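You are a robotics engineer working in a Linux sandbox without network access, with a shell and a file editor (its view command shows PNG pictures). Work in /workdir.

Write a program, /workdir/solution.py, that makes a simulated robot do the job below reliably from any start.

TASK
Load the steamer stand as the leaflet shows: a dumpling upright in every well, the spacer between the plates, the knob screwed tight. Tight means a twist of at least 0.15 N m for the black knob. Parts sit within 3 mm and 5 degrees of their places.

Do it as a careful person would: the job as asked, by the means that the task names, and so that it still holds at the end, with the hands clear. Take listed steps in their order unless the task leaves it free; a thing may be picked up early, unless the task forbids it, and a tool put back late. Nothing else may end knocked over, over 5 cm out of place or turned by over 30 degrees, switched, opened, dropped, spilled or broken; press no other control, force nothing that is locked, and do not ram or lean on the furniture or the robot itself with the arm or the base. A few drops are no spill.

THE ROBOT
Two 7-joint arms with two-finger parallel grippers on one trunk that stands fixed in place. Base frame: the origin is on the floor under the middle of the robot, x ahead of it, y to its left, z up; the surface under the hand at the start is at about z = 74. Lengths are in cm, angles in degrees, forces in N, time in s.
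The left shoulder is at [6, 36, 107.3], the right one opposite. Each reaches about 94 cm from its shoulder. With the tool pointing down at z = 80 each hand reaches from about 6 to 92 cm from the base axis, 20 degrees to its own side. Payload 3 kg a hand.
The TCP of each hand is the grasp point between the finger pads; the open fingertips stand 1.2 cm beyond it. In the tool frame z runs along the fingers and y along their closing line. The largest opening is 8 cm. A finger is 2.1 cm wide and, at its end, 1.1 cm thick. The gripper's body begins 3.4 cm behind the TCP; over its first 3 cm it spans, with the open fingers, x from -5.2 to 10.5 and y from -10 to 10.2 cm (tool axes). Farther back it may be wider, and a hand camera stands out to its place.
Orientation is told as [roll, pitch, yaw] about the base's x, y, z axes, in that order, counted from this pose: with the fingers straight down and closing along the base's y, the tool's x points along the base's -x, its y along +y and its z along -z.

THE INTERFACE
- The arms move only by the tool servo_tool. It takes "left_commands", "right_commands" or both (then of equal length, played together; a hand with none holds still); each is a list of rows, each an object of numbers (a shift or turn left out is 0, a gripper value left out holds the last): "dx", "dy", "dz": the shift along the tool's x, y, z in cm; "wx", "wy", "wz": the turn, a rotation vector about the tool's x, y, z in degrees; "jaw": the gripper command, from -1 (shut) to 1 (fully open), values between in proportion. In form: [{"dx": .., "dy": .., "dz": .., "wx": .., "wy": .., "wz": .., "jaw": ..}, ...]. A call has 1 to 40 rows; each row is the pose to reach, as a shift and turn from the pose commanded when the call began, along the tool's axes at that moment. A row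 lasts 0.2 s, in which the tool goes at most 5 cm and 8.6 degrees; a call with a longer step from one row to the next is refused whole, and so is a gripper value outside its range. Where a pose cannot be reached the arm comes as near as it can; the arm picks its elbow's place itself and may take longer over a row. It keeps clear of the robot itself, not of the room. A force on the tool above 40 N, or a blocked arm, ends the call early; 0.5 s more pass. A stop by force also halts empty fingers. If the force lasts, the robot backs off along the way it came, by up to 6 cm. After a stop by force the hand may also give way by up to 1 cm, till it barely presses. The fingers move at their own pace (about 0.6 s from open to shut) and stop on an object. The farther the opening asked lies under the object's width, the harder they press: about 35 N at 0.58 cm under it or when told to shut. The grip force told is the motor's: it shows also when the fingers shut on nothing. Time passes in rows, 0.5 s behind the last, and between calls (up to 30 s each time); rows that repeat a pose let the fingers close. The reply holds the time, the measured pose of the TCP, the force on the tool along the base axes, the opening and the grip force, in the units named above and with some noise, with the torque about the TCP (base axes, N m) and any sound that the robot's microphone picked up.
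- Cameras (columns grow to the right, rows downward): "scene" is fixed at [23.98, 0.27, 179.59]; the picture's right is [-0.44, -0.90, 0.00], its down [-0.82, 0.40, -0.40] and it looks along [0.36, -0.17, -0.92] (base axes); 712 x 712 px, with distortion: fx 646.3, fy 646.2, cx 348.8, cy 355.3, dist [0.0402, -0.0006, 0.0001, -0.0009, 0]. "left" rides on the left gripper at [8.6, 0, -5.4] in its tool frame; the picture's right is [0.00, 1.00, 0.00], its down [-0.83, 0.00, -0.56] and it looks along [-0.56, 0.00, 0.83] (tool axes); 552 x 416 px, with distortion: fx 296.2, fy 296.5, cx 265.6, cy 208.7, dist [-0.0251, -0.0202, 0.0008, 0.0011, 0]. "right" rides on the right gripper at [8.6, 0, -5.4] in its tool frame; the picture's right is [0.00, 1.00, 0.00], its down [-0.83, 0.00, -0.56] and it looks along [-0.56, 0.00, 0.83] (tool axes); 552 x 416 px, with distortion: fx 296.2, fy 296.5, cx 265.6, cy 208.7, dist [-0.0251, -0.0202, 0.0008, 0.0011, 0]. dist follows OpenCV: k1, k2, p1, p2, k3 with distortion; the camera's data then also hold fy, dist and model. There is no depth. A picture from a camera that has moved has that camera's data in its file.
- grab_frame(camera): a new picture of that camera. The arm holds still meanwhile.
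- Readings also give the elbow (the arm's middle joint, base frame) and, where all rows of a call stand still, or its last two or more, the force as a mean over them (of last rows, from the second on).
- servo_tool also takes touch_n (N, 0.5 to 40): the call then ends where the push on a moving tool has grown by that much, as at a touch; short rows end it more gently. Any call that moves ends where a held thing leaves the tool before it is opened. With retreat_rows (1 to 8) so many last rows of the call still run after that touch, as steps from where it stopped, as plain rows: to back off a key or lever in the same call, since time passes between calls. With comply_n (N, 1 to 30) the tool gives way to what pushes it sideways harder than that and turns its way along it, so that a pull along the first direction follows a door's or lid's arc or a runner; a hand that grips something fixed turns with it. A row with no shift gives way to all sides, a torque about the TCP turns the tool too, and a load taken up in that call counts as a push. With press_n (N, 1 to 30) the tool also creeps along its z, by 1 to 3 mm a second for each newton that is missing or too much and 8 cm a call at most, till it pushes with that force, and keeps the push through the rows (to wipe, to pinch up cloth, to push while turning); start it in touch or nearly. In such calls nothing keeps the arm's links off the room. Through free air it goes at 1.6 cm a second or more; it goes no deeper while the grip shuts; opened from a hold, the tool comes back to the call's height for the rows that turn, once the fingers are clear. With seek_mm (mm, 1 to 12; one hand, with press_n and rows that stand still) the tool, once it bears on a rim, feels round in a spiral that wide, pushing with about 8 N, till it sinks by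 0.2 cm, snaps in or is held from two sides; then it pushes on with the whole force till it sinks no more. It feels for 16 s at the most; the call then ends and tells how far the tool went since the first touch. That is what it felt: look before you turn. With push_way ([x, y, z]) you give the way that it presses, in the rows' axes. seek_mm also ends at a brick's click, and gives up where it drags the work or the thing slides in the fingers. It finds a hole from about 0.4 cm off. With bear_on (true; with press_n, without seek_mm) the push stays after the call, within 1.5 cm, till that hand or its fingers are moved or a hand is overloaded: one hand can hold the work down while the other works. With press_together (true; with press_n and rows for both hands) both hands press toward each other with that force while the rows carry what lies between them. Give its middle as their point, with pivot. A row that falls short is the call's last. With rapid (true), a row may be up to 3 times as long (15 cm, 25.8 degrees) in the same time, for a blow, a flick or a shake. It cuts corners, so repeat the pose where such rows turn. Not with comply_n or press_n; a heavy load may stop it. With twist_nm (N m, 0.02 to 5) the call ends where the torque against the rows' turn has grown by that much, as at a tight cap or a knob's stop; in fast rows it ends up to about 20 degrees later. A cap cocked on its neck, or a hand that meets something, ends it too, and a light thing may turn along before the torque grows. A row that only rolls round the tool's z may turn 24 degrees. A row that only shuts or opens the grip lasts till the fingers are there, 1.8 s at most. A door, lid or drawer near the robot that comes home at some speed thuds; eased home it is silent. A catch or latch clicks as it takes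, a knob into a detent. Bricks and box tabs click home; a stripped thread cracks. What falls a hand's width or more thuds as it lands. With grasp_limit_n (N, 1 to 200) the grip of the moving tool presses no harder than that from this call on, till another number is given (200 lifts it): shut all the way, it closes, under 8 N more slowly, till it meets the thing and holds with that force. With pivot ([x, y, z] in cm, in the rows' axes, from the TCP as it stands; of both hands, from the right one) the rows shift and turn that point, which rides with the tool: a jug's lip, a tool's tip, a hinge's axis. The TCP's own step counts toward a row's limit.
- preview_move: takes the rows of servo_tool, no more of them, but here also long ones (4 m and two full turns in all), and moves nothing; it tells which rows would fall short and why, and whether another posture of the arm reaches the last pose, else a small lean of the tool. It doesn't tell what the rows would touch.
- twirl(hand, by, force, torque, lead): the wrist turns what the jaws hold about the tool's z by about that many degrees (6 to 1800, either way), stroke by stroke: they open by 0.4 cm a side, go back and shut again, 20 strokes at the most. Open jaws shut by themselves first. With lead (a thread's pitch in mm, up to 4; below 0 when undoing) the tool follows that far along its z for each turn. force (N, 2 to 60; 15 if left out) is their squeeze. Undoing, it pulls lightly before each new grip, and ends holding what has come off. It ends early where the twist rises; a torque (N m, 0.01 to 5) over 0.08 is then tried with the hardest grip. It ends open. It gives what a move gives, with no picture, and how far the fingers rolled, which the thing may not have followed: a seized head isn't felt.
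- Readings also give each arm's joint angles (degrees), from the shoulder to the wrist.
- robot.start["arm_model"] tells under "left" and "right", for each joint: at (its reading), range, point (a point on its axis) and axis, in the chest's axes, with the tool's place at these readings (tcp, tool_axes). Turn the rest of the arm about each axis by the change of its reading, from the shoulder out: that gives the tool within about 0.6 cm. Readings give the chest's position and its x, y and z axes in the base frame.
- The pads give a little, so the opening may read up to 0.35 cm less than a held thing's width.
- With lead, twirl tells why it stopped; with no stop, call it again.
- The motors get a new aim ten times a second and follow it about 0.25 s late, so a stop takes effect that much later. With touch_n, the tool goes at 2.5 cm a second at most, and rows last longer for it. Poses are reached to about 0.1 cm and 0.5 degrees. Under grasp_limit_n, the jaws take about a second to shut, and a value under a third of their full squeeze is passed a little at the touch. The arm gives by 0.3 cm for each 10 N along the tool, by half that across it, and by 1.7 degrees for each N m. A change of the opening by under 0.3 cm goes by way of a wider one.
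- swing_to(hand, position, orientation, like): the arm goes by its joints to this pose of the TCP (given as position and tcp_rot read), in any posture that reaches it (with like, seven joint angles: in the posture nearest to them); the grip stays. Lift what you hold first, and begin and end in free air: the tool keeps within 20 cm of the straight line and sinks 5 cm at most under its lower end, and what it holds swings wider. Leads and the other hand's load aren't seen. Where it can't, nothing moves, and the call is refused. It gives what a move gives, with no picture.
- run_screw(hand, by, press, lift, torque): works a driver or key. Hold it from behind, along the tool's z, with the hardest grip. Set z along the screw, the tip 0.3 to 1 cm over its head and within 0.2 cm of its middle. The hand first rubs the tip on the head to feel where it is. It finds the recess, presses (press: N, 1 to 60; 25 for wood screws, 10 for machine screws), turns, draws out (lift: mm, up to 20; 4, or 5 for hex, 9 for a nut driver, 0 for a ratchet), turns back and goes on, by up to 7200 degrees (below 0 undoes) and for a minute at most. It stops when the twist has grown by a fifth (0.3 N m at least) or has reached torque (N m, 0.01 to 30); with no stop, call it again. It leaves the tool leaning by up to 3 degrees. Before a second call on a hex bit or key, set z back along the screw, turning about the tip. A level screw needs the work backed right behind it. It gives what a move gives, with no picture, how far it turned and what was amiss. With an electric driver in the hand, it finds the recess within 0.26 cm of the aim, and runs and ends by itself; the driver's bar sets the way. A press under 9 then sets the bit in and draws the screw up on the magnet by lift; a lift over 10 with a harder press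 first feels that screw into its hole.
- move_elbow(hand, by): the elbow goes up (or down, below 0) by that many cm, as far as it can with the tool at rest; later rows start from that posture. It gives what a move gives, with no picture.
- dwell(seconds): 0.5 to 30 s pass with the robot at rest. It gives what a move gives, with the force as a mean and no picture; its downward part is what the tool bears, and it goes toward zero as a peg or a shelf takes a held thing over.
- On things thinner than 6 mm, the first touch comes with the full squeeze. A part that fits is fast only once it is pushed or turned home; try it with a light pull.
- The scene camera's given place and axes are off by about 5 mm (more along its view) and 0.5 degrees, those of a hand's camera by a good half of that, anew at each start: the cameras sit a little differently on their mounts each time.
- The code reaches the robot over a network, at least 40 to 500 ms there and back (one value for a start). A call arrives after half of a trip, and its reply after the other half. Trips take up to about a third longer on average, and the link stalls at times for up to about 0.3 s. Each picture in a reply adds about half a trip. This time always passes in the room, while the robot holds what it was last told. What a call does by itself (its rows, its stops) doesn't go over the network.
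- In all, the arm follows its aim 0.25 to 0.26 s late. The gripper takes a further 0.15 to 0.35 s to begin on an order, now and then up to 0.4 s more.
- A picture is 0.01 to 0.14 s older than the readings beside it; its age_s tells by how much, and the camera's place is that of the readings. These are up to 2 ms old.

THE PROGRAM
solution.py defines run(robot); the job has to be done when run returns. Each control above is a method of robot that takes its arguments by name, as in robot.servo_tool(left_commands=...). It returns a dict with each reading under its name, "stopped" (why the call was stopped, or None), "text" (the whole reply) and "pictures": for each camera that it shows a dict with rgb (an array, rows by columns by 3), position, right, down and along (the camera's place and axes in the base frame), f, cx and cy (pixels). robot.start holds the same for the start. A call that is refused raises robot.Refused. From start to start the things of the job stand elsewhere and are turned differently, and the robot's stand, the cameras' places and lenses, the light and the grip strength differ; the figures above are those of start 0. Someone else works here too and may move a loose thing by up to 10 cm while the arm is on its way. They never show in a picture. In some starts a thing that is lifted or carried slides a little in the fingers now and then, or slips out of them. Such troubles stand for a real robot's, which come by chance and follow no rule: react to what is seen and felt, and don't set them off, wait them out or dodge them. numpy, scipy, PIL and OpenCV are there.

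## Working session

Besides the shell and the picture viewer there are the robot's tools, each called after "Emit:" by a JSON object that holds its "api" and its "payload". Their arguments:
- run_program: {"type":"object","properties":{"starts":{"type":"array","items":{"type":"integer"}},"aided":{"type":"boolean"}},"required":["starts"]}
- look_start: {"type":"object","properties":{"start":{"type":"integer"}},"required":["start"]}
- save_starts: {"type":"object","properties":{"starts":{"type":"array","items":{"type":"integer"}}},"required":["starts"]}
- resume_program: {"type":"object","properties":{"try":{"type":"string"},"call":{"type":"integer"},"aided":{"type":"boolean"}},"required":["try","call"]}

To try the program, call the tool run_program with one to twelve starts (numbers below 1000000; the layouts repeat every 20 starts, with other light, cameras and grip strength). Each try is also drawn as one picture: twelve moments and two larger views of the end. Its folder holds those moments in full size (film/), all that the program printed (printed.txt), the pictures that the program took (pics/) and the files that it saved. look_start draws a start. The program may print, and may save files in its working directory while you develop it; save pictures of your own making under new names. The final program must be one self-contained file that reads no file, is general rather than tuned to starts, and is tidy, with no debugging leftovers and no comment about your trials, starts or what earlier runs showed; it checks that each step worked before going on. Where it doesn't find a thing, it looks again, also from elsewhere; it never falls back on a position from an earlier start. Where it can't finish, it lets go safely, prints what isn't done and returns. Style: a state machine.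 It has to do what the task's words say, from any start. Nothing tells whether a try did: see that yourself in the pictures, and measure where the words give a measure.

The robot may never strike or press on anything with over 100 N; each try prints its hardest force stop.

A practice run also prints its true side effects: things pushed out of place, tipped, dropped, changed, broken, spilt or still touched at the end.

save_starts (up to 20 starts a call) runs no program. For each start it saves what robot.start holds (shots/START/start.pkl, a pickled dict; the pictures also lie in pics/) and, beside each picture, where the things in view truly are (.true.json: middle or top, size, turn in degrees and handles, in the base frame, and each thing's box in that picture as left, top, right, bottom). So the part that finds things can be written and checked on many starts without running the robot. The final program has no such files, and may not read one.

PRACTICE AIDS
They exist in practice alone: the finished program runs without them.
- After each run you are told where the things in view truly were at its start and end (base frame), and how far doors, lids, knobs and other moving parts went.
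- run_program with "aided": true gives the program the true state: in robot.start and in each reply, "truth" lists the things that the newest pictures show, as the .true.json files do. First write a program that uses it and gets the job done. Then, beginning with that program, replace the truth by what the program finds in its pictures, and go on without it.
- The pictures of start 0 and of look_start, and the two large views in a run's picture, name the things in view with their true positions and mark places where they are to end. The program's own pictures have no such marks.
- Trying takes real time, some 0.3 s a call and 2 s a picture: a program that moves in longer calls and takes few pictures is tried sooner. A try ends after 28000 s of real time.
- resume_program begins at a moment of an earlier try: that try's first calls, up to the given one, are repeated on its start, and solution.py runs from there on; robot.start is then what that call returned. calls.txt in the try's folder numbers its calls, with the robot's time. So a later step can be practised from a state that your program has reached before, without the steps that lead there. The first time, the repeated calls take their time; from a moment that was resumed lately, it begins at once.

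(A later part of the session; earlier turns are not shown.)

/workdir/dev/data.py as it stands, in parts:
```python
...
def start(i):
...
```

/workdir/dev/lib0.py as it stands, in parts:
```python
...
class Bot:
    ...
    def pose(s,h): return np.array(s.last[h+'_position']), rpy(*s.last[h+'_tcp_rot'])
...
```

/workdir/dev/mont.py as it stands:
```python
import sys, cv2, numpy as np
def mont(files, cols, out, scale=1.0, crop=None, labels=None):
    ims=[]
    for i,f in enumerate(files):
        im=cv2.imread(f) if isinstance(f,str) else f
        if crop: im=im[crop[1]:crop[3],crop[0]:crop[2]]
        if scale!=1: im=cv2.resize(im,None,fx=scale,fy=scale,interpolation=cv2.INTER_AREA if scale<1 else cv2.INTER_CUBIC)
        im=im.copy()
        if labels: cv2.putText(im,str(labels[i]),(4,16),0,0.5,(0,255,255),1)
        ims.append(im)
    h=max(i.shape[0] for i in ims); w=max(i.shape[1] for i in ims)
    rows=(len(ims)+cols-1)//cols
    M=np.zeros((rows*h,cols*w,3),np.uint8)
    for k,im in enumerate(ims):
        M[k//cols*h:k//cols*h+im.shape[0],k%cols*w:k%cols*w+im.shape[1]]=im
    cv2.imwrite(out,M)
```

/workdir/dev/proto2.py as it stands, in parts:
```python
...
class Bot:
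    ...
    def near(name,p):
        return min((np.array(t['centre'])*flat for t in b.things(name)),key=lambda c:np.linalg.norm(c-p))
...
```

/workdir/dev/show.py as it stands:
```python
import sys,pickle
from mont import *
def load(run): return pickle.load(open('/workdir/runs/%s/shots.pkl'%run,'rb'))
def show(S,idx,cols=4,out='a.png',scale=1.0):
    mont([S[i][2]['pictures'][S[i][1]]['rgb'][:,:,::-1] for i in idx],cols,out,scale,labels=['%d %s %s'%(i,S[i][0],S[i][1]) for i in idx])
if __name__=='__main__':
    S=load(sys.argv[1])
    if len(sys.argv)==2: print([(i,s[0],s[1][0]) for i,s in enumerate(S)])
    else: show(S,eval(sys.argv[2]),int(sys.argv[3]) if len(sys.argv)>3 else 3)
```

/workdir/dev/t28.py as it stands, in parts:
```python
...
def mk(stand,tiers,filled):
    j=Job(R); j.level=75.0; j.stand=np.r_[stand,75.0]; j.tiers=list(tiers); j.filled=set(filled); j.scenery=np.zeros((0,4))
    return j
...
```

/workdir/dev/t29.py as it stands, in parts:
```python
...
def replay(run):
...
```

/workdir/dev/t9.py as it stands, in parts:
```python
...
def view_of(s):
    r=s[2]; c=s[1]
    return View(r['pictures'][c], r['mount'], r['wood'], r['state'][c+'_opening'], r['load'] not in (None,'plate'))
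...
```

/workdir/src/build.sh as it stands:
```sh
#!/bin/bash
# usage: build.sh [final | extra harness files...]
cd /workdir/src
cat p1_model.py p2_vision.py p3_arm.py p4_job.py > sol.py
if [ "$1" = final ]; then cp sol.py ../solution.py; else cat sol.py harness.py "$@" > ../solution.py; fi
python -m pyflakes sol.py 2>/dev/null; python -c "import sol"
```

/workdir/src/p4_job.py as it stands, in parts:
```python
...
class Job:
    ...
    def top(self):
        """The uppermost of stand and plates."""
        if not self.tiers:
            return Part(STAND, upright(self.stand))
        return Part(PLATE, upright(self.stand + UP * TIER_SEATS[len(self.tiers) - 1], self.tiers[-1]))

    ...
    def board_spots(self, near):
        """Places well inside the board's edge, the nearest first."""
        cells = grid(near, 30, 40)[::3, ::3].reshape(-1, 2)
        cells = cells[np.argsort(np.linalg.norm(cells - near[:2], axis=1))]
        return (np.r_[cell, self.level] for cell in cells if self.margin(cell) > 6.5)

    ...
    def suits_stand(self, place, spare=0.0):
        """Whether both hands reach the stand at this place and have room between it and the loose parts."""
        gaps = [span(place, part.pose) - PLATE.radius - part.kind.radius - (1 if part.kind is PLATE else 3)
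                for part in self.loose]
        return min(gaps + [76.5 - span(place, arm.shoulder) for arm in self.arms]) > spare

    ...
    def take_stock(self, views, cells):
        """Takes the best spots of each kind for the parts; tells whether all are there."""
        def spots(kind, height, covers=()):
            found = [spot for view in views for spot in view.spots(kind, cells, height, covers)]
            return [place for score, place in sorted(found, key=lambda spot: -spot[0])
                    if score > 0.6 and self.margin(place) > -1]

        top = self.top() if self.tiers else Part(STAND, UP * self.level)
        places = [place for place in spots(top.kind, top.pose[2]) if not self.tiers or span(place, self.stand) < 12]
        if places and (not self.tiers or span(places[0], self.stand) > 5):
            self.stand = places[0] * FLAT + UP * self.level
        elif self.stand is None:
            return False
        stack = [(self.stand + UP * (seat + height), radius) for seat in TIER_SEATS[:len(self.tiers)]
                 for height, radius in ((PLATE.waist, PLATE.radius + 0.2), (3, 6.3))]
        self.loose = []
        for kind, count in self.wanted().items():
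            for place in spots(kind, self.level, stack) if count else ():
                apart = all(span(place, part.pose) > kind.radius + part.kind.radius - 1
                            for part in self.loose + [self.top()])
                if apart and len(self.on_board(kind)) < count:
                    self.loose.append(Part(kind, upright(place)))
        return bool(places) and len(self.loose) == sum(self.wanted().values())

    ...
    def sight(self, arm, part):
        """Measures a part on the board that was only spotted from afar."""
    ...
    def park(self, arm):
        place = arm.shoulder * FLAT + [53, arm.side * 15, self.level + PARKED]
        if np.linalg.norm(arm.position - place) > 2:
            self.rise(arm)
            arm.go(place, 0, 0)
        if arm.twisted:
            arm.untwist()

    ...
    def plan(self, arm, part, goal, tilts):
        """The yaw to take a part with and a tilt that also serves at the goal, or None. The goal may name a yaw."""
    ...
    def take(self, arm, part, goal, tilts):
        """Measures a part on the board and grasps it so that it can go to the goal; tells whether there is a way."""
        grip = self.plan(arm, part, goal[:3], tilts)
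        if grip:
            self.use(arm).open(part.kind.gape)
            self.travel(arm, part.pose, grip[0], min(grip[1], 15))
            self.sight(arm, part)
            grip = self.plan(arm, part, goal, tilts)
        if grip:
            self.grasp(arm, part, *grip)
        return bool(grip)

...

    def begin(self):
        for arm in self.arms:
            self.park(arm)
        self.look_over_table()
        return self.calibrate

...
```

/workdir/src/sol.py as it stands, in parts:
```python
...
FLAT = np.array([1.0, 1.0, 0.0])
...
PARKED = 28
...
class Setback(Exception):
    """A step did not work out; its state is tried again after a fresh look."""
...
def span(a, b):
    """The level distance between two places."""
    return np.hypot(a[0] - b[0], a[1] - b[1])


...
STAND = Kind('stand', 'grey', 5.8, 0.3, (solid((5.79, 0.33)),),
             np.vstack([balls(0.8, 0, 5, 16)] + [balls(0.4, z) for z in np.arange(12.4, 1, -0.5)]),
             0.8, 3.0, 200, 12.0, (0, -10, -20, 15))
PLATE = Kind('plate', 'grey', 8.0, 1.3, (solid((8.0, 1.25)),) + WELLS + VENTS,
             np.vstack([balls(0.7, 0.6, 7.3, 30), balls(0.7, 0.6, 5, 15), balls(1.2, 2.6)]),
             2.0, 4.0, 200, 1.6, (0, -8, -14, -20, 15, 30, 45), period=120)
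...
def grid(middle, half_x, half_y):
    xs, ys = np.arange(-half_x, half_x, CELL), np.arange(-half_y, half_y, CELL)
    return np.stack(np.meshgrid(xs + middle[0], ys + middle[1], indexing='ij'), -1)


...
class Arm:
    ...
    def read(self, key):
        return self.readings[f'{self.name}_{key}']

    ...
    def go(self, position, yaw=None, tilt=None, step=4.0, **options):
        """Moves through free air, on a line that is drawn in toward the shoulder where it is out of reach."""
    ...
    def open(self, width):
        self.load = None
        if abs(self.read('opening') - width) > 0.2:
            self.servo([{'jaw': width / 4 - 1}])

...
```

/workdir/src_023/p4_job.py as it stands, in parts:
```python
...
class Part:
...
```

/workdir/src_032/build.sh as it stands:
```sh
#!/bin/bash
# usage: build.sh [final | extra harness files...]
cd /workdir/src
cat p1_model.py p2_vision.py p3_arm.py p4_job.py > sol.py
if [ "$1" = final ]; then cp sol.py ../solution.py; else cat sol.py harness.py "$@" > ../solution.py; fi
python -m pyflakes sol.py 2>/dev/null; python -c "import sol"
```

```bash
cd /workdir/dev; python - <<'E'
import cv2,numpy as np
r='/workdir/runs/034_start57/'
a=cv2.imread(r+'pics/000_scene.png'); b=cv2.imread(r+'pics/000_left.png'); c=cv2.imread(r+'film/00_0s.png'); d=cv2.imread(r+'film/01_45s.png')
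print(a.shape,b.shape,c.shape)
H=712
def rs(x): return cv2.resize(x,(int(x.shape[1]*H/2/x.shape[0]),H//2))
b,c=rs(b),rs(c); w=max(b.shape[1],c.shape[1])
pad=lambda x: np.pad(x,((0,0),(0,w-x.shape[1]),(0,0)))
cv2.imwrite('a.png',np.hstack([a,np.vstack([pad(b),pad(c)])]))
E
cat ../runs/034_start57/pics/000_scene.json; ls ../shots/57 ../shots/57/pics; python -c "
import pickle
for n in (57,37,8):
    s=pickle.load(open('/workdir/shots/%d/start.pkl'%n,'rb')); print({k:v for k,v in s.items() if k.startswith('left')})"; ls -d ../runs/*start37 ../runs/*start8 ../runs/*start57
```

```text
(712, 712, 3) (416, 552, 3) (400, 640, 3)
{"position": [-32.32, -148.15, 234.55], "right": [0.7899, -0.6132, 0.0], "down": [-0.4103, -0.5285, -0.7432], "along": [0.4557, 0.587, -0.6691], "f": 960.9, "cx": 348.8, "cy": 355.3, "fy": 960.8, "dist": [0.0402, -0.0006, 0.0001, -0.0009, 0], "model": "radial", "age_s": 0.054}../shots/57:
pics
start.pkl

../shots/57/pics:
000_left.json
000_left.png
000_left.true.json
000_right.json
000_right.png
000_right.true.json
000_scene.json
000_scene.png
000_scene.true.json
{'left_position': [41.64, 58.2, 117.58], 'left_tcp_rot': [0.0, 0.0, 0.0], 'left_contact_force': [-0.8, -0.2, -0.2], 'left_torque': [-0.04, 0.0, 0.03], 'left_opening': 8.01, 'left_finger_force': 0.0, 'left_joint angles': [-30.8, -25.4, -0.9, 129.1, -0.4, 76.3, -31.5], 'left_elbow': [0.74, 33.17, 139.35]}
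{'left_position': [41.65, 58.16, 115.18], 'left_tcp_rot': [0.0, 0.0, 0.0], 'left_contact_force': [0.4, -0.3, -0.9], 'left_torque': [-0.01, -0.02, 0.01], 'left_opening': 8.0, 'left_finger_force': 0.1, 'left_joint angles': [-31.9, -25.1, 0.0, 132.4, 0.0, 72.7, -31.9], 'left_elbow': [1.16, 33.14, 139.31]}
{'left_position': [41.7, 58.08, 115.1], 'left_tcp_rot': [0.0, 0.0, 0.0], 'left_contact_force': [-1.1, -0.1, -0.7], 'left_torque': [-0.01, -0.02, -0.01], 'left_opening': 7.99, 'left_finger_force': 0.1, 'left_joint angles': [-31.7, -25.1, 0.0, 132.5, 0.0, 72.6, -31.7], 'left_elbow': [1.03, 32.79, 139.49]}
../runs/015_start8
../runs/016_start8
../runs/023_start8
../runs/034_start57ls: cannot access '../runs/*start37': No such file or directory
```

View /workdir/dev/a.png

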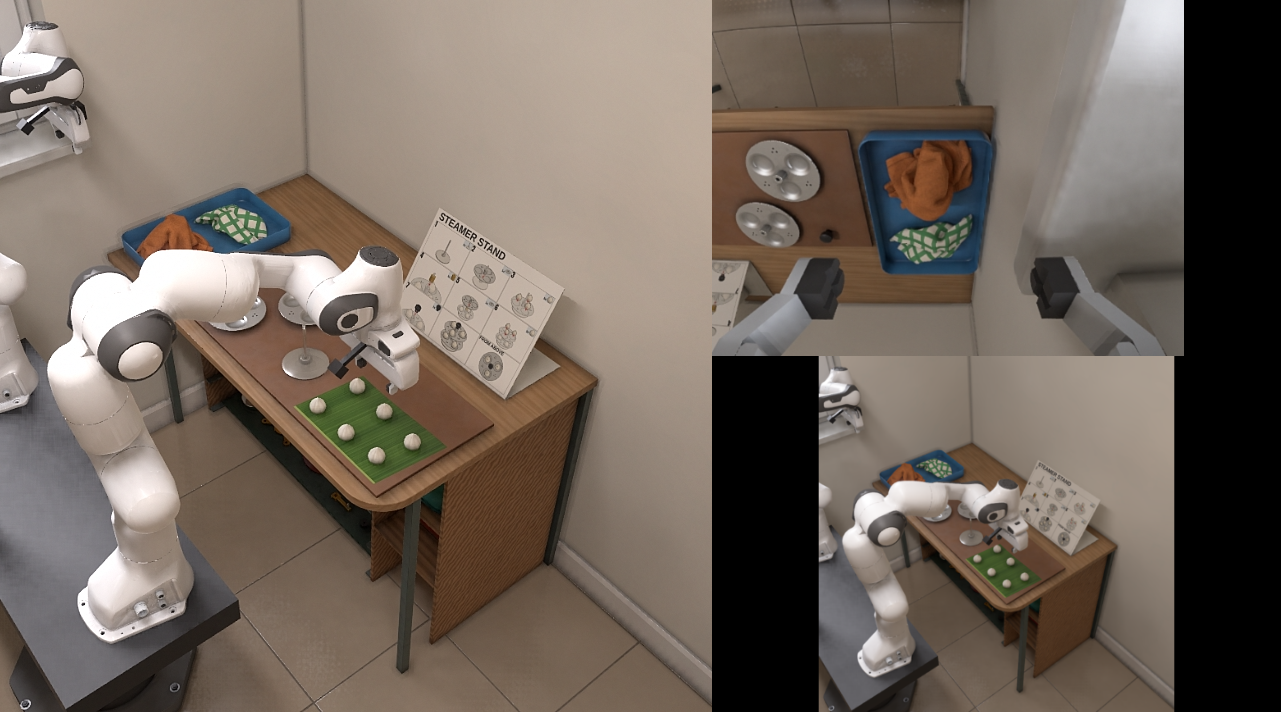

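```bash
cd /workdir/dev; python - <<'E'
import cv2,numpy as np,json
r='/workdir/shots/'
ims=[]
for n in (57,37,8):
    a=cv2.imread(r+'%d/pics/000_left.png'%n); ims.append(a)
    print(json.load(open(r+'%d/pics/000_left.json'%n)))
s=[cv2.resize(cv2.imread(r+'%d/pics/000_scene.png'%n),(552,552)) for n in (57,37,8)]
cv2.imwrite('a.png',np.vstack([np.hstack(ims),np.hstack(s)]))
for n in (57,37,8,0,17,3,18,4):
    t=json.load(open(r+'%d/pics/000_left.true.json'%n)); t2=json.load(open(r+'%d/pics/000_scene.true.json'%n))
    tt=(t if isinstance(t,list) else t['things'])+(t2 if isinstance(t2,list) else t2['things'])
    print(n,{x['name']:(x.get('centre') or x.get('top'),x.get('size'),x.get('yaw')) for x in tt if not any(k in x['name'] for k in ('dumpling','plate','knob','spacer'))})
E
```

```text
{'position': [33.01, 58.17, 122.99], 'right': [-0.0006, 1.0, -0.0002], 'down': [0.8275, 0.0005, 0.5614], 'along': [0.5614, 0.0002, -0.8275], 'f': 296.2, 'cx': 265.6, 'cy': 208.7, 'fy': 296.5, 'dist': [-0.0251, -0.0202, 0.0008, 0.0011, 0], 'model': 'radial', 'age_s': 0.044}
{'position': [33.04, 58.18, 120.59], 'right': [0.0003, 1.0, -0.0016], 'down': [0.8267, 0.0006, 0.5627], 'along': [0.5627, -0.0015, -0.8267], 'f': 296.2, 'cx': 265.6, 'cy': 208.7, 'fy': 296.5, 'dist': [-0.0251, -0.0202, 0.0008, 0.0011, 0], 'model': 'radial', 'age_s': 0.047}
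{'position': [33.1, 58.06, 120.52], 'right': [-0.0006, 1.0, -0.0012], 'down': [0.827, 0.0011, 0.5621], 'along': [0.5621, -0.0006, -0.8271], 'f': 296.2, 'cx': 265.6, 'cy': 208.7, 'fy': 296.5, 'dist': [-0.0251, -0.0202, 0.0008, 0.0011, 0], 'model': 'radial', 'age_s': 0.039}
57 {'steamer stand': ([65.9, -3.3, 81.4], [11.6, 11.6, 12.8], -90.0)}
37 {'steamer stand': ([65.9, -3.4, 81.4], [11.6, 11.6, 12.8], -90.0), 'orange t-shirt': ([63.9, 56.2, 77.8], None, None), 'brown board': ([70.9, -3.4, 74.5], [86.0, 35.0, 1.0], -90.0)}
8 {'steamer stand': ([67.0, -4.9, 81.4], [11.6, 11.6, 12.8], 162.0), 'orange t-shirt': ([63.8, 56.2, 77.8], None, None)}
0 {'steamer stand': ([55.5, -8.6, 81.4], [11.6, 11.6, 12.8], -89.0), 'brown board': ([60.5, -8.6, 74.5], [86.0, 35.0, 1.0], -89.0)}
17 {'steamer stand': ([65.9, -3.3, 81.4], [11.6, 11.6, 12.8], -90.0), 'brown board': ([70.9, -3.3, 74.5], [86.0, 35.0, 1.0], -90.0)}
3 {'steamer stand': ([56.0, -3.0, 81.4], [11.6, 11.6, 12.8], -90.0), 'brown board': ([61.0, -3.0, 74.5], [86.0, 35.0, 1.0], -90.0)}
18 {'steamer stand': ([61.0, -3.0, 81.4], [11.6, 11.6, 12.8], -90.0), 'brown board': ([66.0, -3.0, 74.5], [86.0, 35.0, 1.0], -90.0)}
4 {'steamer stand': ([71.7, 1.9, 81.4], [11.6, 11.6, 12.8], -90.0), 'brown board': ([76.7, 1.9, 74.5], [86.0, 35.0, 1.0], -90.0)}
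```

View /workdir/dev/a.png

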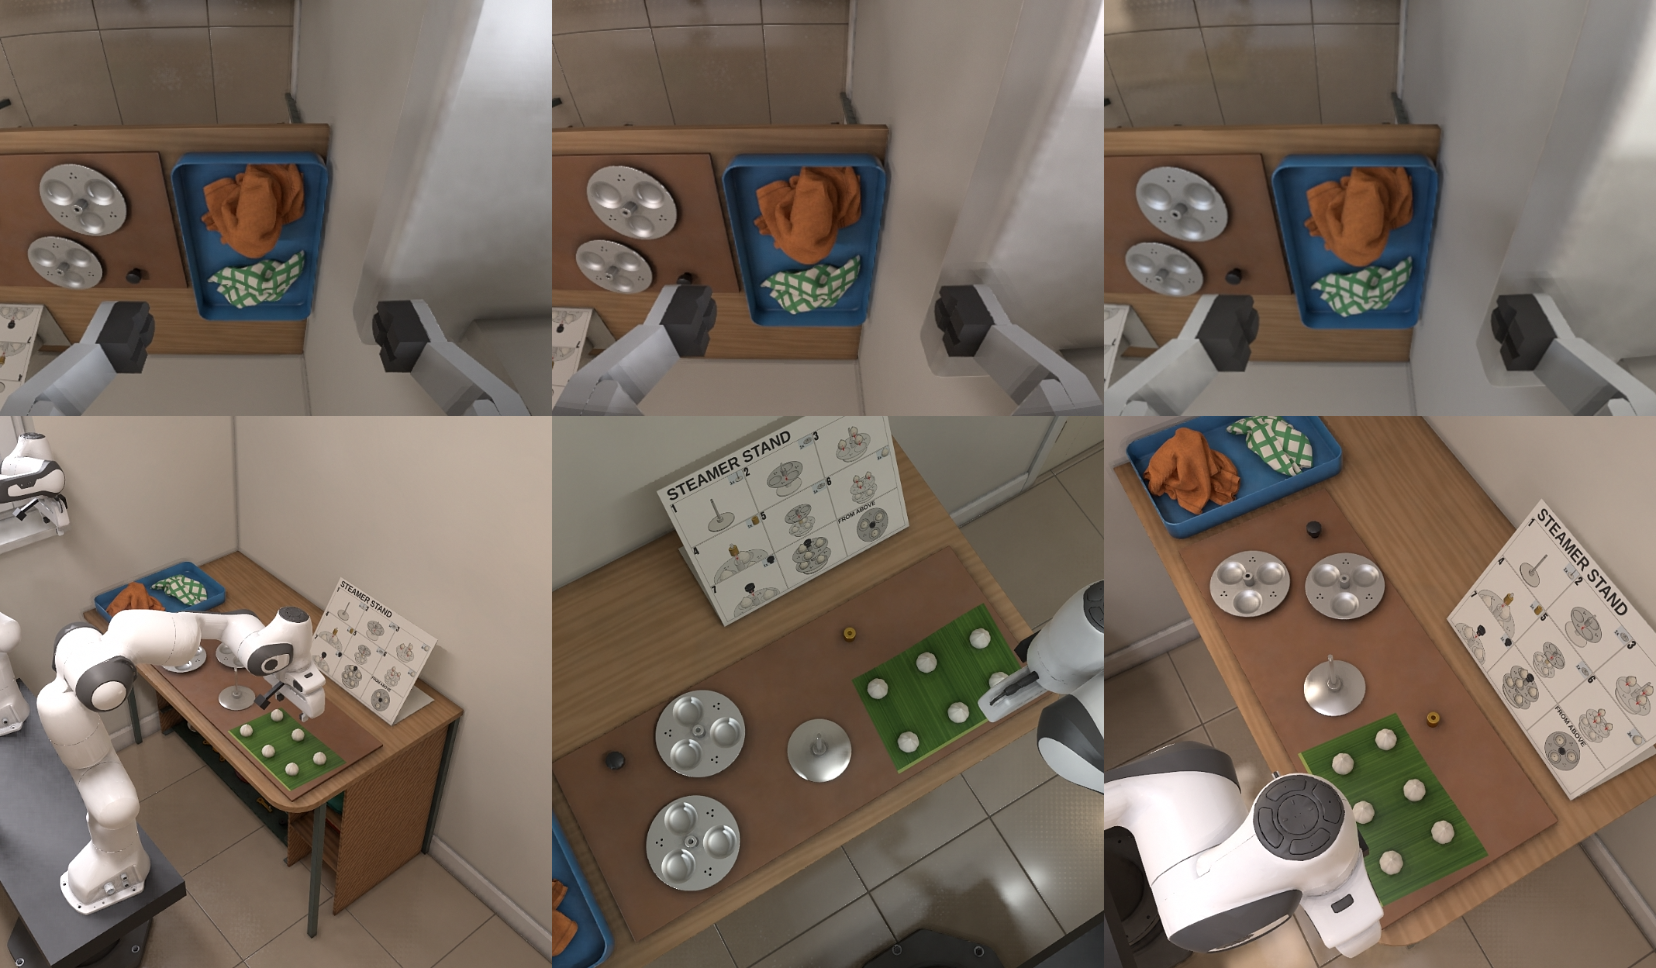

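```bash
cd /workdir/dev; cat ../runs/034_start54/printed.txt | sort | uniq -c; grep -n -E "SETBACK|TRUTH" ../runs/034_start54/log.txt | cut -c1-400 | head -8; grep -E "TRUTH" ../runs/034_start54/log.txt; python show.py 034_start54 | cut -c1-2500
```

```text
      1 Not done. Still to be loaded: plate (1), knob (1), dumpling (3). The knob is not tight.
     16 upper_plate: no plate is in view
      1 upper_plate: the plate has moved
253: 362.9 SETBACK the plate has moved upper_plate/mount_plate/fetch/take/grasp
304: 484.6 SETBACK no plate is in view upper_plate/mount_plate/fetch
354: 603.9 SETBACK no plate is in view upper_plate/mount_plate/fetch
401: 716.3 SETBACK no plate is in view upper_plate/mount_plate/fetch
448: 832.5 SETBACK no plate is in view upper_plate/mount_plate/fetch
498: 951.1 SETBACK no plate is in view upper_plate/mount_plate/fetch
545:1054.4 SETBACK no plate is in view upper_plate/mount_plate/fetch
592:1158.6 SETBACK no plate is in view upper_plate/mount_plate/fetch
2163.7 TRUTH [('stand', [55.1, 11.9, 81.4], -90.0, 0), ('plate', [59.3, 25.7, 76.8], -89.0, 0), ('dumpling', [51.9, 8.6, 79.5], 78.0, 0), ('dumpling', [59.6, 10.8, 79.5], -130.0, 0), ('dumpling', [48.0, -20.9, 76.9], -88.0, 0), ('plate', [55.1, 11.9, 79.0], 135.0, 0), ('dumpling', [54.1, 16.2, 79.5], 124.0, 0), ('dumpling', [57.7, -15.3, 76.9], 29.0, 0), ('dumpling', [57.3, -21.9, 76.9], 121.0, 0), ('spacer', [55.1, 11.9, 81.9], -91.0, 0), ('knob', [71.1, 46.9, 76.4], -90.0, 0), ('basin', [64.5, 70.7, 76.5], -90.0, 0)]
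[(0, 'begin/look_over_table/look', 'l'), (1, 'begin/look_over_table/look', 'r'), (2, 'begin/look_over_table/look', 'l'), (3, 'begin/look_over_table/look', 'r'), (4, 'calibrate/look', 'r'), (5, 'calibrate/look', 'r'), (6, 'calibrate/look', 'r'), (7, 'calibrate/look', 'r'), (8, 'calibrate/look', 'r'), (9, 'calibrate/look', 'r'), (10, 'calibrate/look', 'l'), (11, 'calibrate/look', 'l'), (12, 'calibrate/look', 'l'), (13, 'calibrate/look', 'l'), (14, 'calibrate/look', 'l'), (15, 'calibrate/look', 'l'), (16, 'make_room/view_stack/look', 'l'), (17, 'lower_plate/view_stack/look', 'l'), (18, 'lower_plate/mount_plate/fetch/take/sight/look', 'l'), (19, 'lower_plate/mount_plate/fetch/take/grasp/look', 'l'), (20, 'lower_plate/mount_plate/fetch/take/grasp/look', 'l'), (21, 'lower_plate/mount_plate/plate_in_hand/look', 'l'), (22, 'lower_plate/mount_plate/watch_stand/look', 'r'), (23, 'lower_plate/mount_plate/plate_in_hand/look', 'l'), (24, 'lower_plate/mount_plate/watch_stand/look', 'r'), (25, 'lower_plate/check_top_plate/view_stack/look', 'l'), (26, 'dumplings/fetch/take/sight/look', 'r'), (27, 'dumplings/fetch/take/grasp/look', 'r'), (28, 'dumplings/fetch/take/grasp/look', 'r'), (29, 'dumplings/carry_to/look', 'r'), (30, 'check_wells/view_stack/look', 'r'), (31, 'dumplings/fetch/take/sight/look', 'r'), (32, 'dumplings/fetch/take/grasp/look', 'r'), (33, 'dumplings/fetch/take/grasp/look', 'r'), (34, 'dumplings/carry_to/look', 'r'), (35, 'check_wells/view_stack/look', 'r'), (36, 'dumplings/fetch/take/sight/look', 'r'), (37, 'dumplings/fetch/take/grasp/look', 'r'), (38, 'dumplings/fetch/take/grasp/look', 'r'), (39, 'dumplings/carry_to/look', 'r'), (40, 'check_wells/view_stack/look', 'r'), (41, 'check_wells/grasp/look', 'r'), (42, 'check_wells/grasp/look', 'r'), (43, 'check_wells/view_stack/look',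 'r'), (44, 'spacer/view_stack/look', 'r'), (45, 'spacer/fetch/take/sight/look', 'r'), (46, 'spacer/fetch/take/grasp/look', 'r'), (47, 'spacer/fetch/take/grasp/look', 'r'), (48, 'spacer/carry_to/look', 'r'), (49, 'spacer/view_stack/look', 'r'), (50, 'upper_plate/view_stack/look', 'l'), (51, 'upper_plate/mount_plate/fetch/take/sight/look', 'l'), (52, 'upper_plate/mount_plate/fetch/take/grasp/look', 'l'), (53, 'recover/look_over_table/look', 'l'), (54, 'recover/look_over_table/look', 'r'), (55, 'recover/look_over_table/look', 'l'), (56, 'recover/look_over_table/look', 'r'), (57, 'recover/look_over_table/look', 'l'), (58, 'recover/look_over_table/look', 'r'), (59, 'recover/look_over_t
```

```bash
cd /workdir/dev; python show.py 034_start54 "[51,52,53,55,57,59,61,63,65]" 3; ./lg 034_start54 335 490 220 | grep -v "^ *[0-9.]* [lr] recover" | cut -c1-220
```

```text
 337.3 r spacer/thread/touch_stud/slide [55.17,11.84,88.39] [0.1,0.2,54.7] F [0.0,0.6,-1.1] Tz -0.01 op 2.07 ff 12.1 HELD [-0.07 0.01 1.19] tilt 1 yaw -146 
 339.7 r spacer/slide [55.09,11.84,84.95] [0.1,0.1,54.7] F [-0.6,-1.1,-0.5] Tz 0.0 op 2.07 ff 12.3 HELD [-0.06 0.02 1.15] tilt 0 yaw -146 
 340.9 r spacer/let_go/open [55.1,11.83,84.94] [0.1,0.2,54.4] F [1.0,0.6,-0.1] Tz 0.02 op 4.17 ff 0.1 
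 342.7 r spacer/let_go/rise/go [55.14,11.86,92.61] [0.1,0.2,54.4] F [-0.2,-0.2,0.7] Tz 0.02 op 4.17 ff 0.1 
 344.1 r spacer/view_stack/travel/go [55.77,12.72,95.54] [0.0,10.3,54.4] F [0.4,0.7,0.9] Tz 0.0 op 4.17 ff 0.0 
 344.1 PIC 49 right spacer/view_stack/look
 344.1 MEAS search plate [ 55.16 11.89 77.3 104.81 0.47 -0.25] score 1.00 from guess 0.04 ERR [ 0.06 -0.01 0.1 ] yaw -0.2 tilt 0
 344.1 MEAS sits_on_rod spacer [55.1 11.89 80.88 0. 0. 0. ] score 0.94 from guess 0.06 ERR [-0. -0.01 0.08] yaw 0.0 tilt 0
 349.9 r upper_plate/view_stack/use/park/go [59.05,-51.14,102.86] [0.4,-0.2,0.0] F [0.0,0.4,-0.5] Tz 0.0 op 4.17 ff 0.0 
 353.1 l upper_plate/view_stack/travel/go [55.78,11.51,95.53] [-0.1,10.1,-26.1] F [0.2,0.2,1.8] Tz 0.02 op 4.01 ff 0.0 
 353.1 PIC 50 left upper_plate/view_stack/look
 353.1 MEAS search plate [ 55.13 11.89 77.31 104.86 0.21 0.01] score 1.00 from guess 0.03 ERR [ 0.03 -0.01 0.11] yaw -0.1 tilt 0
 356.8 l UP/travel/go [68.93,28.6,92.56] [0.1,0.1,-37.0] F [0.1,0.2,0.4] Tz -0.01 op 4.01 ff 0.0 
 356.8 PIC 51 left UP/sight/look
 356.8 MEAS sight plate [68.64 28.91 75.06 0.13 0. 0. ] score 1.00 from guess 0.16 ERR [0.04 0.01 0.06] yaw 0.1 tilt 0
 356.8 MEAS sight plate [68.64 28.91 75.06 0.14 0. 0. ] score 1.00 from guess 0.43 ERR [0.04 0.01 0.06] yaw 0.1 tilt 0
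 361.1 l UP/grasp/hover/travel/go [68.65,28.78,92.57] [0.2,0.1,-56.6] F [0.1,-0.6,0.2] Tz -0.02 op 4.01 ff 0.1 
 362.9 l UP/grasp/hover/go [68.67,28.85,82.81] [-0.3,0.1,-56.6] F [-0.5,0.1,0.2] Tz -0.03 op 4.01 ff 0.1 
 362.9 PIC 52 left UP/grasp/look
 362.9 MEAS grasp plate [68.43 28.79 75.06 43.29 0. 0. ] score 0.12 from guess 0.25 ERR [9.13 3.09 0.06] yaw 42.3 tilt 0
 362.9 SETBACK the plate has moved UP/grasp
 373.9 PIC 53 left recover/look_over_table/look
 377.6 PIC 54 right recover/look_over_table/look
 381.2 PIC 55 left recover/look_over_table/look
 383.2 PIC 56 right recover/look_over_table/look
 389.3 PIC 57 left recover/look_over_table/look
 391.7 PIC 58 right recover/look_over_table/look
 399.3 PIC 59 left recover/look_over_table/look
 401.3 PIC 60 right recover/look_over_table/look
 410.4 PIC 61 left recover/look_over_table/look
 412.6 PIC 62 right recover/look_over_table/look
 427.7 PIC 63 left recover/look_over_table/look
 433.9 PIC 64 right recover/look_over_table/look
 459.5 l make_room/view_stack/travel/go [56.1,12.14,95.6] [-0.1,9.8,18.8] F [-0.7,-0.5,0.1] Tz 0.0 op 8.02 ff 0.1 
 459.5 PIC 65 left make_room/view_stack/look
 459.5 MEAS search plate [ 55.16 11.9 77.33 104.85 0.19 -0.13] score 0.98 from guess 0.03 ERR [ 0.06 -0. 0.13] yaw -0.2 tilt 0
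 464.0 l gather_strays/circle/use/park/go [58.87,51.12,103.14] [-0.1,0.0,0.2] F [-0.1,0.1,0.3] Tz -0.03 op 8.02 ff 0.1 
 468.2 r gather_strays/circle/travel/go [55.07,11.88,92.46] [-0.1,-0.1,-35.8] F [0.6,0.0,0.3] Tz -0.02 op 7.96 ff 0.0 
 468.2 PIC 66 right gather_strays/circle/look
 471.7 r gather_strays/circle/travel/go [55.22,11.91,92.46] [0.0,0.1,44.3] F [0.4,-0.4,-0.7] Tz -0.01 op 7.96 ff 0.1 
 471.7 PIC 67 right gather_strays/circle/look
 475.3 r gather_strays/circle/travel/go [55.13,11.94,92.47] [0.0,0.0,124.1] F [0.3,0.2,0.0] Tz -0.02 op 7.96 ff 0.2 
 475.3 PIC 68 right gather_strays/circle/look
 475.3 ROUND [('0.62',array([51.91, 8.65,77.56]),'0.0'),('0.48',array([59.66,10.9 ,77.56]),'0.1'),('0.42',array([53.91,16.4 ,77.56]),'0.3')]
 481.5 r upper_plate/view_stack/use/park/go [59.19,-51.1,102.68] [0.5,0.0,0.2] F [0.3,1.2,-0.6] Tz -0.02 op 7.96 ff 0.0 
 484.6 l upper_plate/view_stack/travel/go [56.22,12.4,95.57] [-0.1,10.1,19.0] F [-0.3,-0.4,-0.2] Tz 0.02 op 8.02 ff 0.0 
 484.6 PIC 69 left upper_plate/view_stack/look
 484.6 MEAS search plate [ 55.15 11.86 77.3 104.81 0.15 -0.14] score 0.99 from guess 0.04 ERR [ 0.05 -0.04 0.1 ] yaw -0.2 tilt 0
 484.6 SETBACK no plate is in view UP/fetch
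```

View /workdir/dev/a.png

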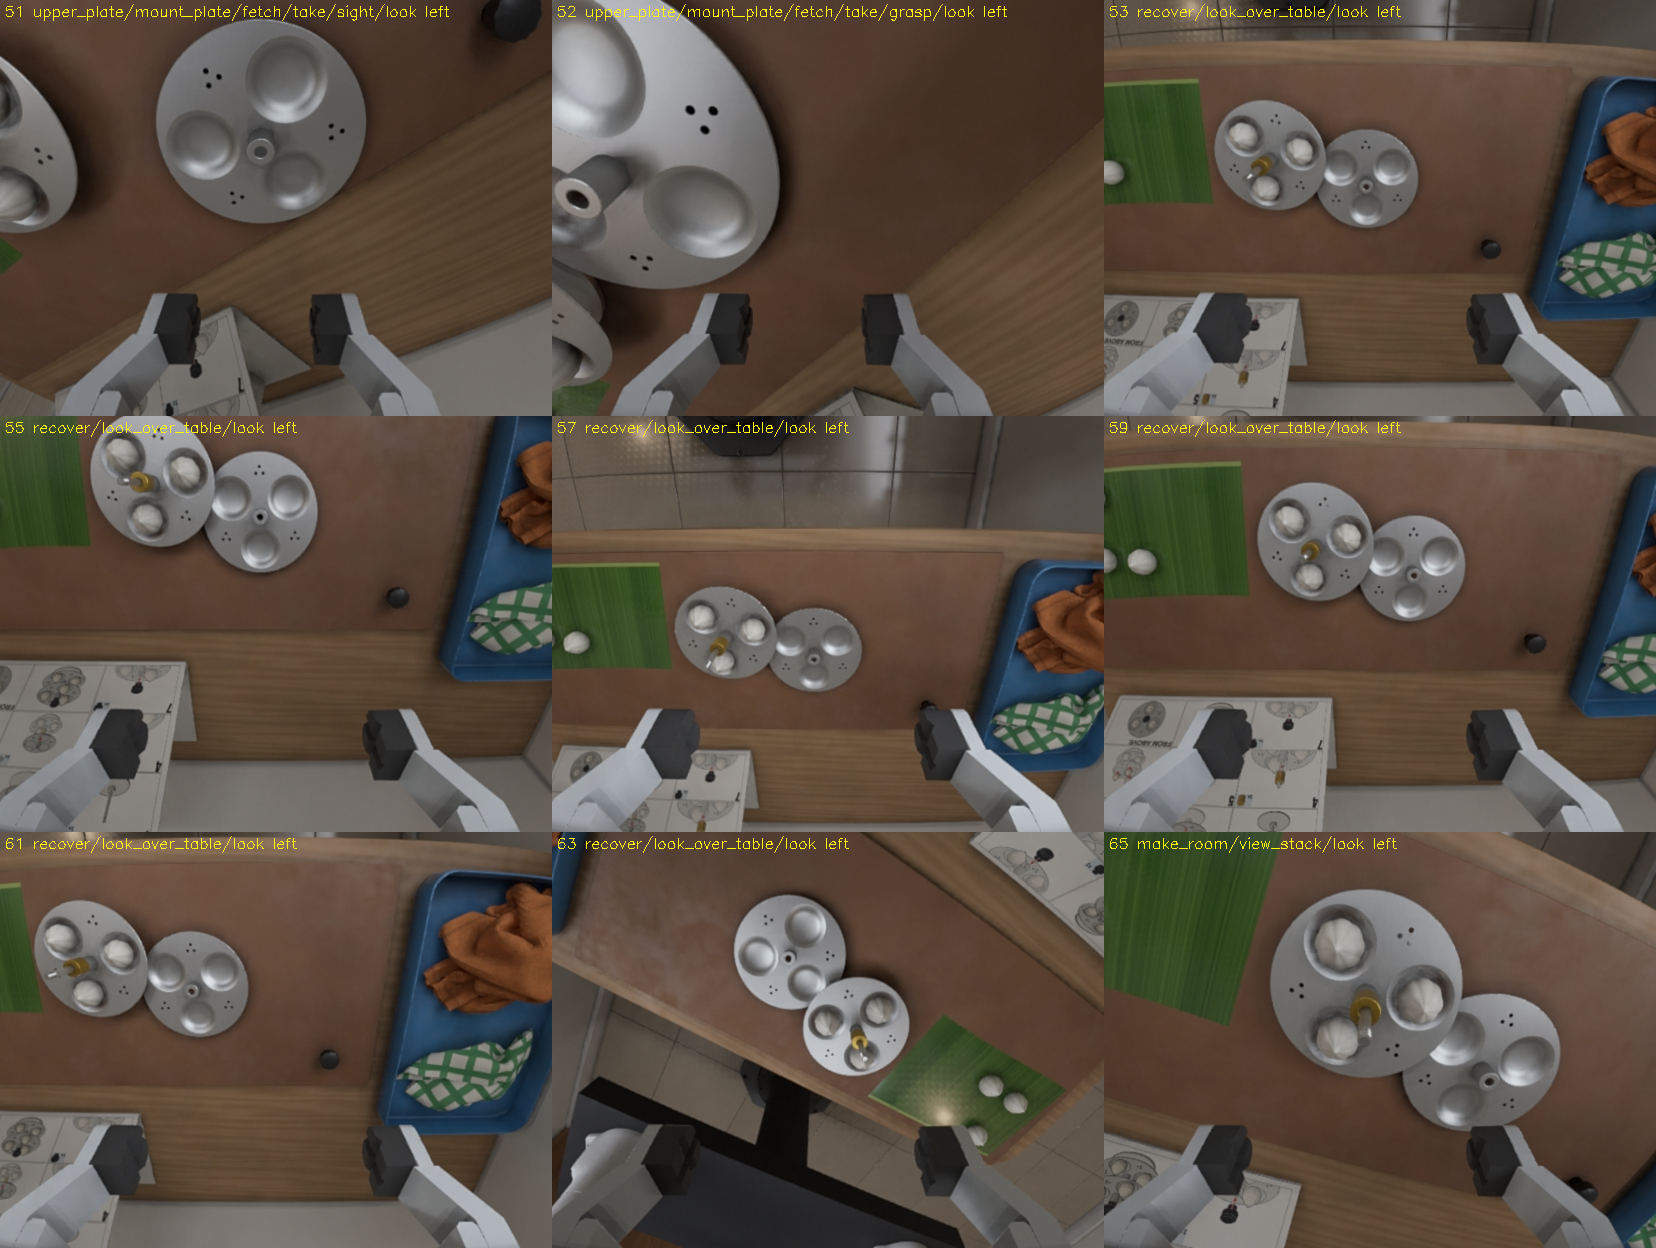

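```bash
cd /workdir/src; python - <<'E'
import re
p=open('p4_job.py').read()
p=p.replace("""                            for part in self.loose + [self.top()])
                if apart and""","""                            for part in self.loose + [Part(STAND, self.stand)])
                if apart and""")
p=p.replace("""        place = arm.shoulder * FLAT + [53, arm.side * 15, self.level + PARKED]
""","""        \"\"\"Takes a hand to its own side, at most a little beyond the board's end, where a wall may be near.\"\"\"
        middle = 0 if self.board is None else self.board[:, 1].mean()
        place = np.array([59, arm.side * min(51, 50 + arm.side * middle), self.level + PARKED])
""")
p=p.replace("""    def begin(self):
        for arm in self.arms:
            self.park(arm)
""","""    def begin(self):
        for arm in self.arms:  # on a level line, since a hand may be just over a sill or a shelf
            arm.go(arm.position * [1, 0, 1] + [0, arm.side * 26, 0])
""")
p=p.replace("""            self.sight(arm, part)
            grip = self.plan(arm, part, goal, tilts)
""","""            self.sight(arm, part)
            if self.tiers and span(part.pose, self.stand) < PLATE.radius + part.kind.radius + 0.3:
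                raise Setback(f'the {part.kind.name} lies under the rim of the lower plate')
            grip = self.plan(arm, part, goal, tilts)
""")
open('p4_job.py','w').write(p)
E
./build.sh; cd ../dev; cat > t41.py <<'E'
from t29 import *
S=load('034_start54'); j=mk([55.13,11.89],[104.8],{(0,0),(0,1),(0,2)}); j.spacer_on=True
j0,_,_,_=replay('034_start54'); j.board=j0.board; cells=grid((52+12,0),42,68); views=[]
for s in S[53:65]:
    v=view_of(s); views.append(v)
    if len(views)%2==0: print(j.take_stock(views,cells),[(p.kind.name,p.pose[:2]) for p in j.loose])
print(j.suits_stand(j.stand), next(s for s in j.board_spots(j.stand) if j.suits_stand(s,0.7)))
E
python t41.py; for r in 53 44 64 52; do echo == $r; grep SETBACK ../runs/034_start$r/log.txt | cut -c1-150; done
```

```text
True [('plate', array([59.25, 25.75])), ('knob', array([71.25, 47.  ])), ('dumpling', array([ 57.75, -15.  ])), ('dumpling', array([ 57.25, -21.75])), ('dumpling', array([ 48.  , -20.75]))]
True [('plate', array([59.25, 25.75])), ('knob', array([71.25, 47.  ])), ('dumpling', array([ 57.75, -15.  ])), ('dumpling', array([ 57.25, -21.75])), ('dumpling', array([ 48.  , -20.75]))]
True [('plate', array([59.25, 25.75])), ('knob', array([71.25, 47.  ])), ('dumpling', array([ 57.5 , -15.25])), ('dumpling', array([ 57.25, -21.75])), ('dumpling', array([ 48.  , -20.75]))]
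True [('plate', array([59.25, 25.75])), ('knob', array([71.25, 47.  ])), ('dumpling', array([ 57.5 , -15.25])), ('dumpling', array([ 57.25, -21.75])), ('dumpling', array([ 48.  , -20.75]))]
True [('plate', array([59.25, 25.75])), ('knob', array([71.25, 47.  ])), ('dumpling', array([ 57.5 , -15.25])), ('dumpling', array([ 57.25, -21.75])), ('dumpling', array([ 47.75, -20.75]))]
True [('plate', array([59.25, 25.75])), ('knob', array([71.25, 47.  ])), ('dumpling', array([ 57.5 , -15.25])), ('dumpling', array([ 57.25, -21.75])), ('dumpling', array([ 47.75, -20.75]))]
False [54.38  8.64 75.  ]
== 53
 344.2 SETBACK the spacer slipped out of the fingers spacer/carry_to/travel/rise/go
 542.8 SETBACK the dumpling slipped out of the fingers dumplings/carry_to/travel/rise/go
 745.0 SETBACK the thread of the knob has not caught knob
== 44
 287.5 SETBACK no hand can get at the spacer spacer/fetch/grip_in_place
 620.9 SETBACK the knob had to be brought to a better place first knob/fetch
== 64
 357.8 SETBACK no hand can get at the spacer spacer/fetch/grip_in_place
 701.4 SETBACK the knob had to be brought to a better place first knob/fetch
== 52
 167.8 SETBACK the fingers did not close on the dumpling dumplings/fetch/take/grasp/close_on/grip
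```

```bash
cd /workdir/dev; ./lg 034_start53 720 750 250 | grep -v PIC; echo; ./lg 034_start53 780 830 250 | grep -E "knob|screw"|grep -v PIC | head -30; echo ======; ./lg 034_start52 155 170 250
```

```text
 722.9 l knob/grasp/close_on/grip [71.91,26.1,77.29] [-0.1,0.2,-38.8] F [0.7,-0.1,0.0] Tz 0.01 op 3.03 ff 34.8 
 725.4 l knob/carry_to/travel/rise/go [71.98,26.09,92.62] [0.0,0.0,-38.8] F [-0.5,0.1,-0.5] Tz 0.03 op 3.03 ff 34.6 HELD [ 0.07 -0.04 0.82] tilt 0 yaw 167 
 729.5 l knob/carry_to/travel/go [55.46,-3.29,92.52] [0.0,0.0,61.7] F [0.0,-0.5,-0.8] Tz 0.03 op 3.03 ff 35.3 HELD [0.04 0.05 0.82] tilt 0 yaw 166 
 729.5 MEAS search plate [ 55.59 -3.26 83.1 158.34 0.02 -0.16] score 0.99 from guess 0.02 ERR [-0.01 -0.06 0.1 ] yaw -0.7 tilt 0
 732.3 l knob/touch_stud/settle [55.8,-3.21,91.3] [0.0,0.0,61.8] F [0.1,0.0,0.1] Tz 0.04 op 3.03 ff 35.2 HELD [-0.01 0. 0.8 ] tilt 0 yaw 167 
 733.4 l knob/touch_stud/settle [55.54,-3.19,91.32] [0.0,0.0,61.8] F [-0.2,-0.3,-0.6] Tz 0.02 op 3.03 ff 34.9 HELD [0.03 0.03 0.82] tilt 0 yaw 167 
 734.5 l knob/touch_stud/settle [55.56,-3.18,91.16] [0.0,0.0,61.8] F [-0.3,-0.1,-0.1] Tz 0.04 op 3.03 ff 35.1 HELD [0.05 0.04 0.86] tilt 0 yaw 167 
 735.5 l knob/touch_stud/settle [55.54,-3.33,91.17] [0.0,0.0,61.8] F [0.4,1.6,-1.7] Tz 0.0 op 3.03 ff 35.0 HELD [0.08 0. 0.77] tilt 0 yaw 167 
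 738.1 l knob/touch_stud/slide [55.7,-3.32,90.06] [0.0,0.0,61.8] F [0.2,0.2,-0.1] Tz 0.01 op 3.03 ff 34.3 HELD [ 0.07 -0.04 0.86] tilt 0 yaw 167 ['STOP10: touch
 742.3 l knob/roll [55.75,-3.3,90.0] [0.0,-0.1,161.6] F [-1.1,0.4,1.3] Tz 0.0 op 3.03 ff 35.1 HELD [ 0.05 -0.02 0.8 ] tilt 0 yaw 166 
 745.0 l knob/slide [55.8,-3.35,90.79] [0.1,-0.1,161.7] F [0.4,-0.7,-0.3] Tz 0.0 op 3.03 ff 34.8 HELD [0.02 0.05 0.89] tilt 0 yaw 166 
 745.0 SETBACK the thread of the knob has not caught knob
 746.3 l recover/clear_hands/set_down/travel/rise/go [55.73,-3.38,92.64] [0.1,-0.1,161.7] F [-0.3,-0.7,0.4] Tz -0.03 op 3.03 ff 34.8 HELD [ 0.07 -0. 0.84] tilt 0 yaw 166 

 813.6 r knob/use/park/go [58.74,-50.9,103.35] [-0.3,-0.4,0.0] F [0.3,0.4,0.1] Tz 0.01 op 8.02 ff 0.1 
 814.9 l knob/open [59.37,51.11,103.39] [-0.1,0.0,0.0] F [-0.1,0.2,0.2] Tz 0.02 op 4.98 ff 0.0 
 818.3 l knob/travel/go [71.63,26.21,92.39] [0.1,0.1,-78.8] F [0.0,0.0,0.0] Tz -0.03 op 4.98 ff 0.0 
 818.3 MEAS sight knob [71.72 26.13 75.08 0. 0. 0. ] score 0.89 from guess 0.23 ERR [ 0.02 -0.07 0.08] yaw 0.0 tilt 0
 818.3 MEAS sight knob [71.72 26.13 75.08 0. 0. 0. ] score 0.89 from guess 0.17 ERR [ 0.02 -0.07 0.08] yaw 0.0 tilt 0
 820.7 l knob/grasp/hover/go [71.68,26.33,82.19] [0.0,0.1,-78.3] F [0.2,-0.4,-0.1] Tz -0.01 op 4.98 ff 0.1 
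 820.7 MEAS grasp knob [71.68 26.11 75.08 0. 0. 0. ] score 0.93 from guess 0.04 ERR [-0.02 -0.09 0.08] yaw 0.0 tilt 0
 824.0 l knob/grasp/straddle/go [71.74,25.98,77.45] [0.0,0.1,-78.8] F [0.2,-0.3,-0.7] Tz -0.01 op 4.98 ff 0.1 
 825.0 l knob/grasp/straddle/settle [71.67,25.98,77.29] [0.0,0.1,-78.8] F [-1.2,0.4,-0.5] Tz 0.01 op 4.98 ff 0.0 
 826.1 l knob/grasp/straddle/settle [71.67,26.13,77.29] [0.0,0.1,-78.8] F [0.1,-0.2,-1.0] Tz 0.01 op 4.98 ff 0.0 
 826.1 MEAS grasp knob [71.71 26.07 75.08 0. 0. 0. ] score 0.93 from guess 0.05 ERR [ 0.01 -0.13 0.08] yaw 0.0 tilt 0
 829.8 l knob/grasp/close_on/grip [71.67,26.13,77.28] [0.0,0.1,-78.8] F [0.1,0.7,0.4] Tz 0.02 op 3.04 ff 34.7 
======
 155.7 r d/grasp/hover/go [64.97,-12.16,81.98] [-0.2,15.0,2.0] F [0.3,0.4,-0.3] Tz 0.02 op 5.99 ff 0.0 
 155.7 PIC 27 right d/grasp/look
 155.7 MEAS grasp dumpling [ 65.53 -12.3 75.01 0. 0. 0. ] score 0.49 from guess 0.62 ERR [-3.17 6.2 0.01] yaw 0.0 tilt 0
 158.7 r d/grasp/straddle/go [65.36,-12.23,77.3] [0.2,15.3,2.6] F [-0.6,-0.5,-0.1] Tz 0.01 op 5.99 ff 0.0 
 159.7 r d/grasp/straddle/settle [65.5,-12.33,77.0] [0.2,15.3,2.5] F [0.6,-0.2,-0.5] Tz 0.0 op 5.99 ff 0.0 
 159.7 PIC 28 right d/grasp/look
 159.7 TOPPLED? grasp None 3 truth tilt 0 [68.7,-18.5,76.9]
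 159.7 MEAS grasp dumpling [ 65.99 -11.96 75.01 0. 0. 0. ] score 0.43 from guess 0.57 ERR [-2.71 6.54 0.01] yaw 0.0 tilt 0
 166.0 r d/grasp/close_on/grip [65.49,-12.32,77.0] [0.2,15.3,2.2] F [-0.5,-0.1,0.7] Tz 0.0 op 0.01 ff 16.3 
 167.8 r d/grasp/close_on/grip/open [65.5,-12.32,77.01] [0.2,15.3,2.2] F [-0.6,-0.5,-0.1] Tz -0.01 op 5.98 ff 0.0 
 167.8 SETBACK the fingers did not close on the dumpling d/grasp/close_on/grip
```

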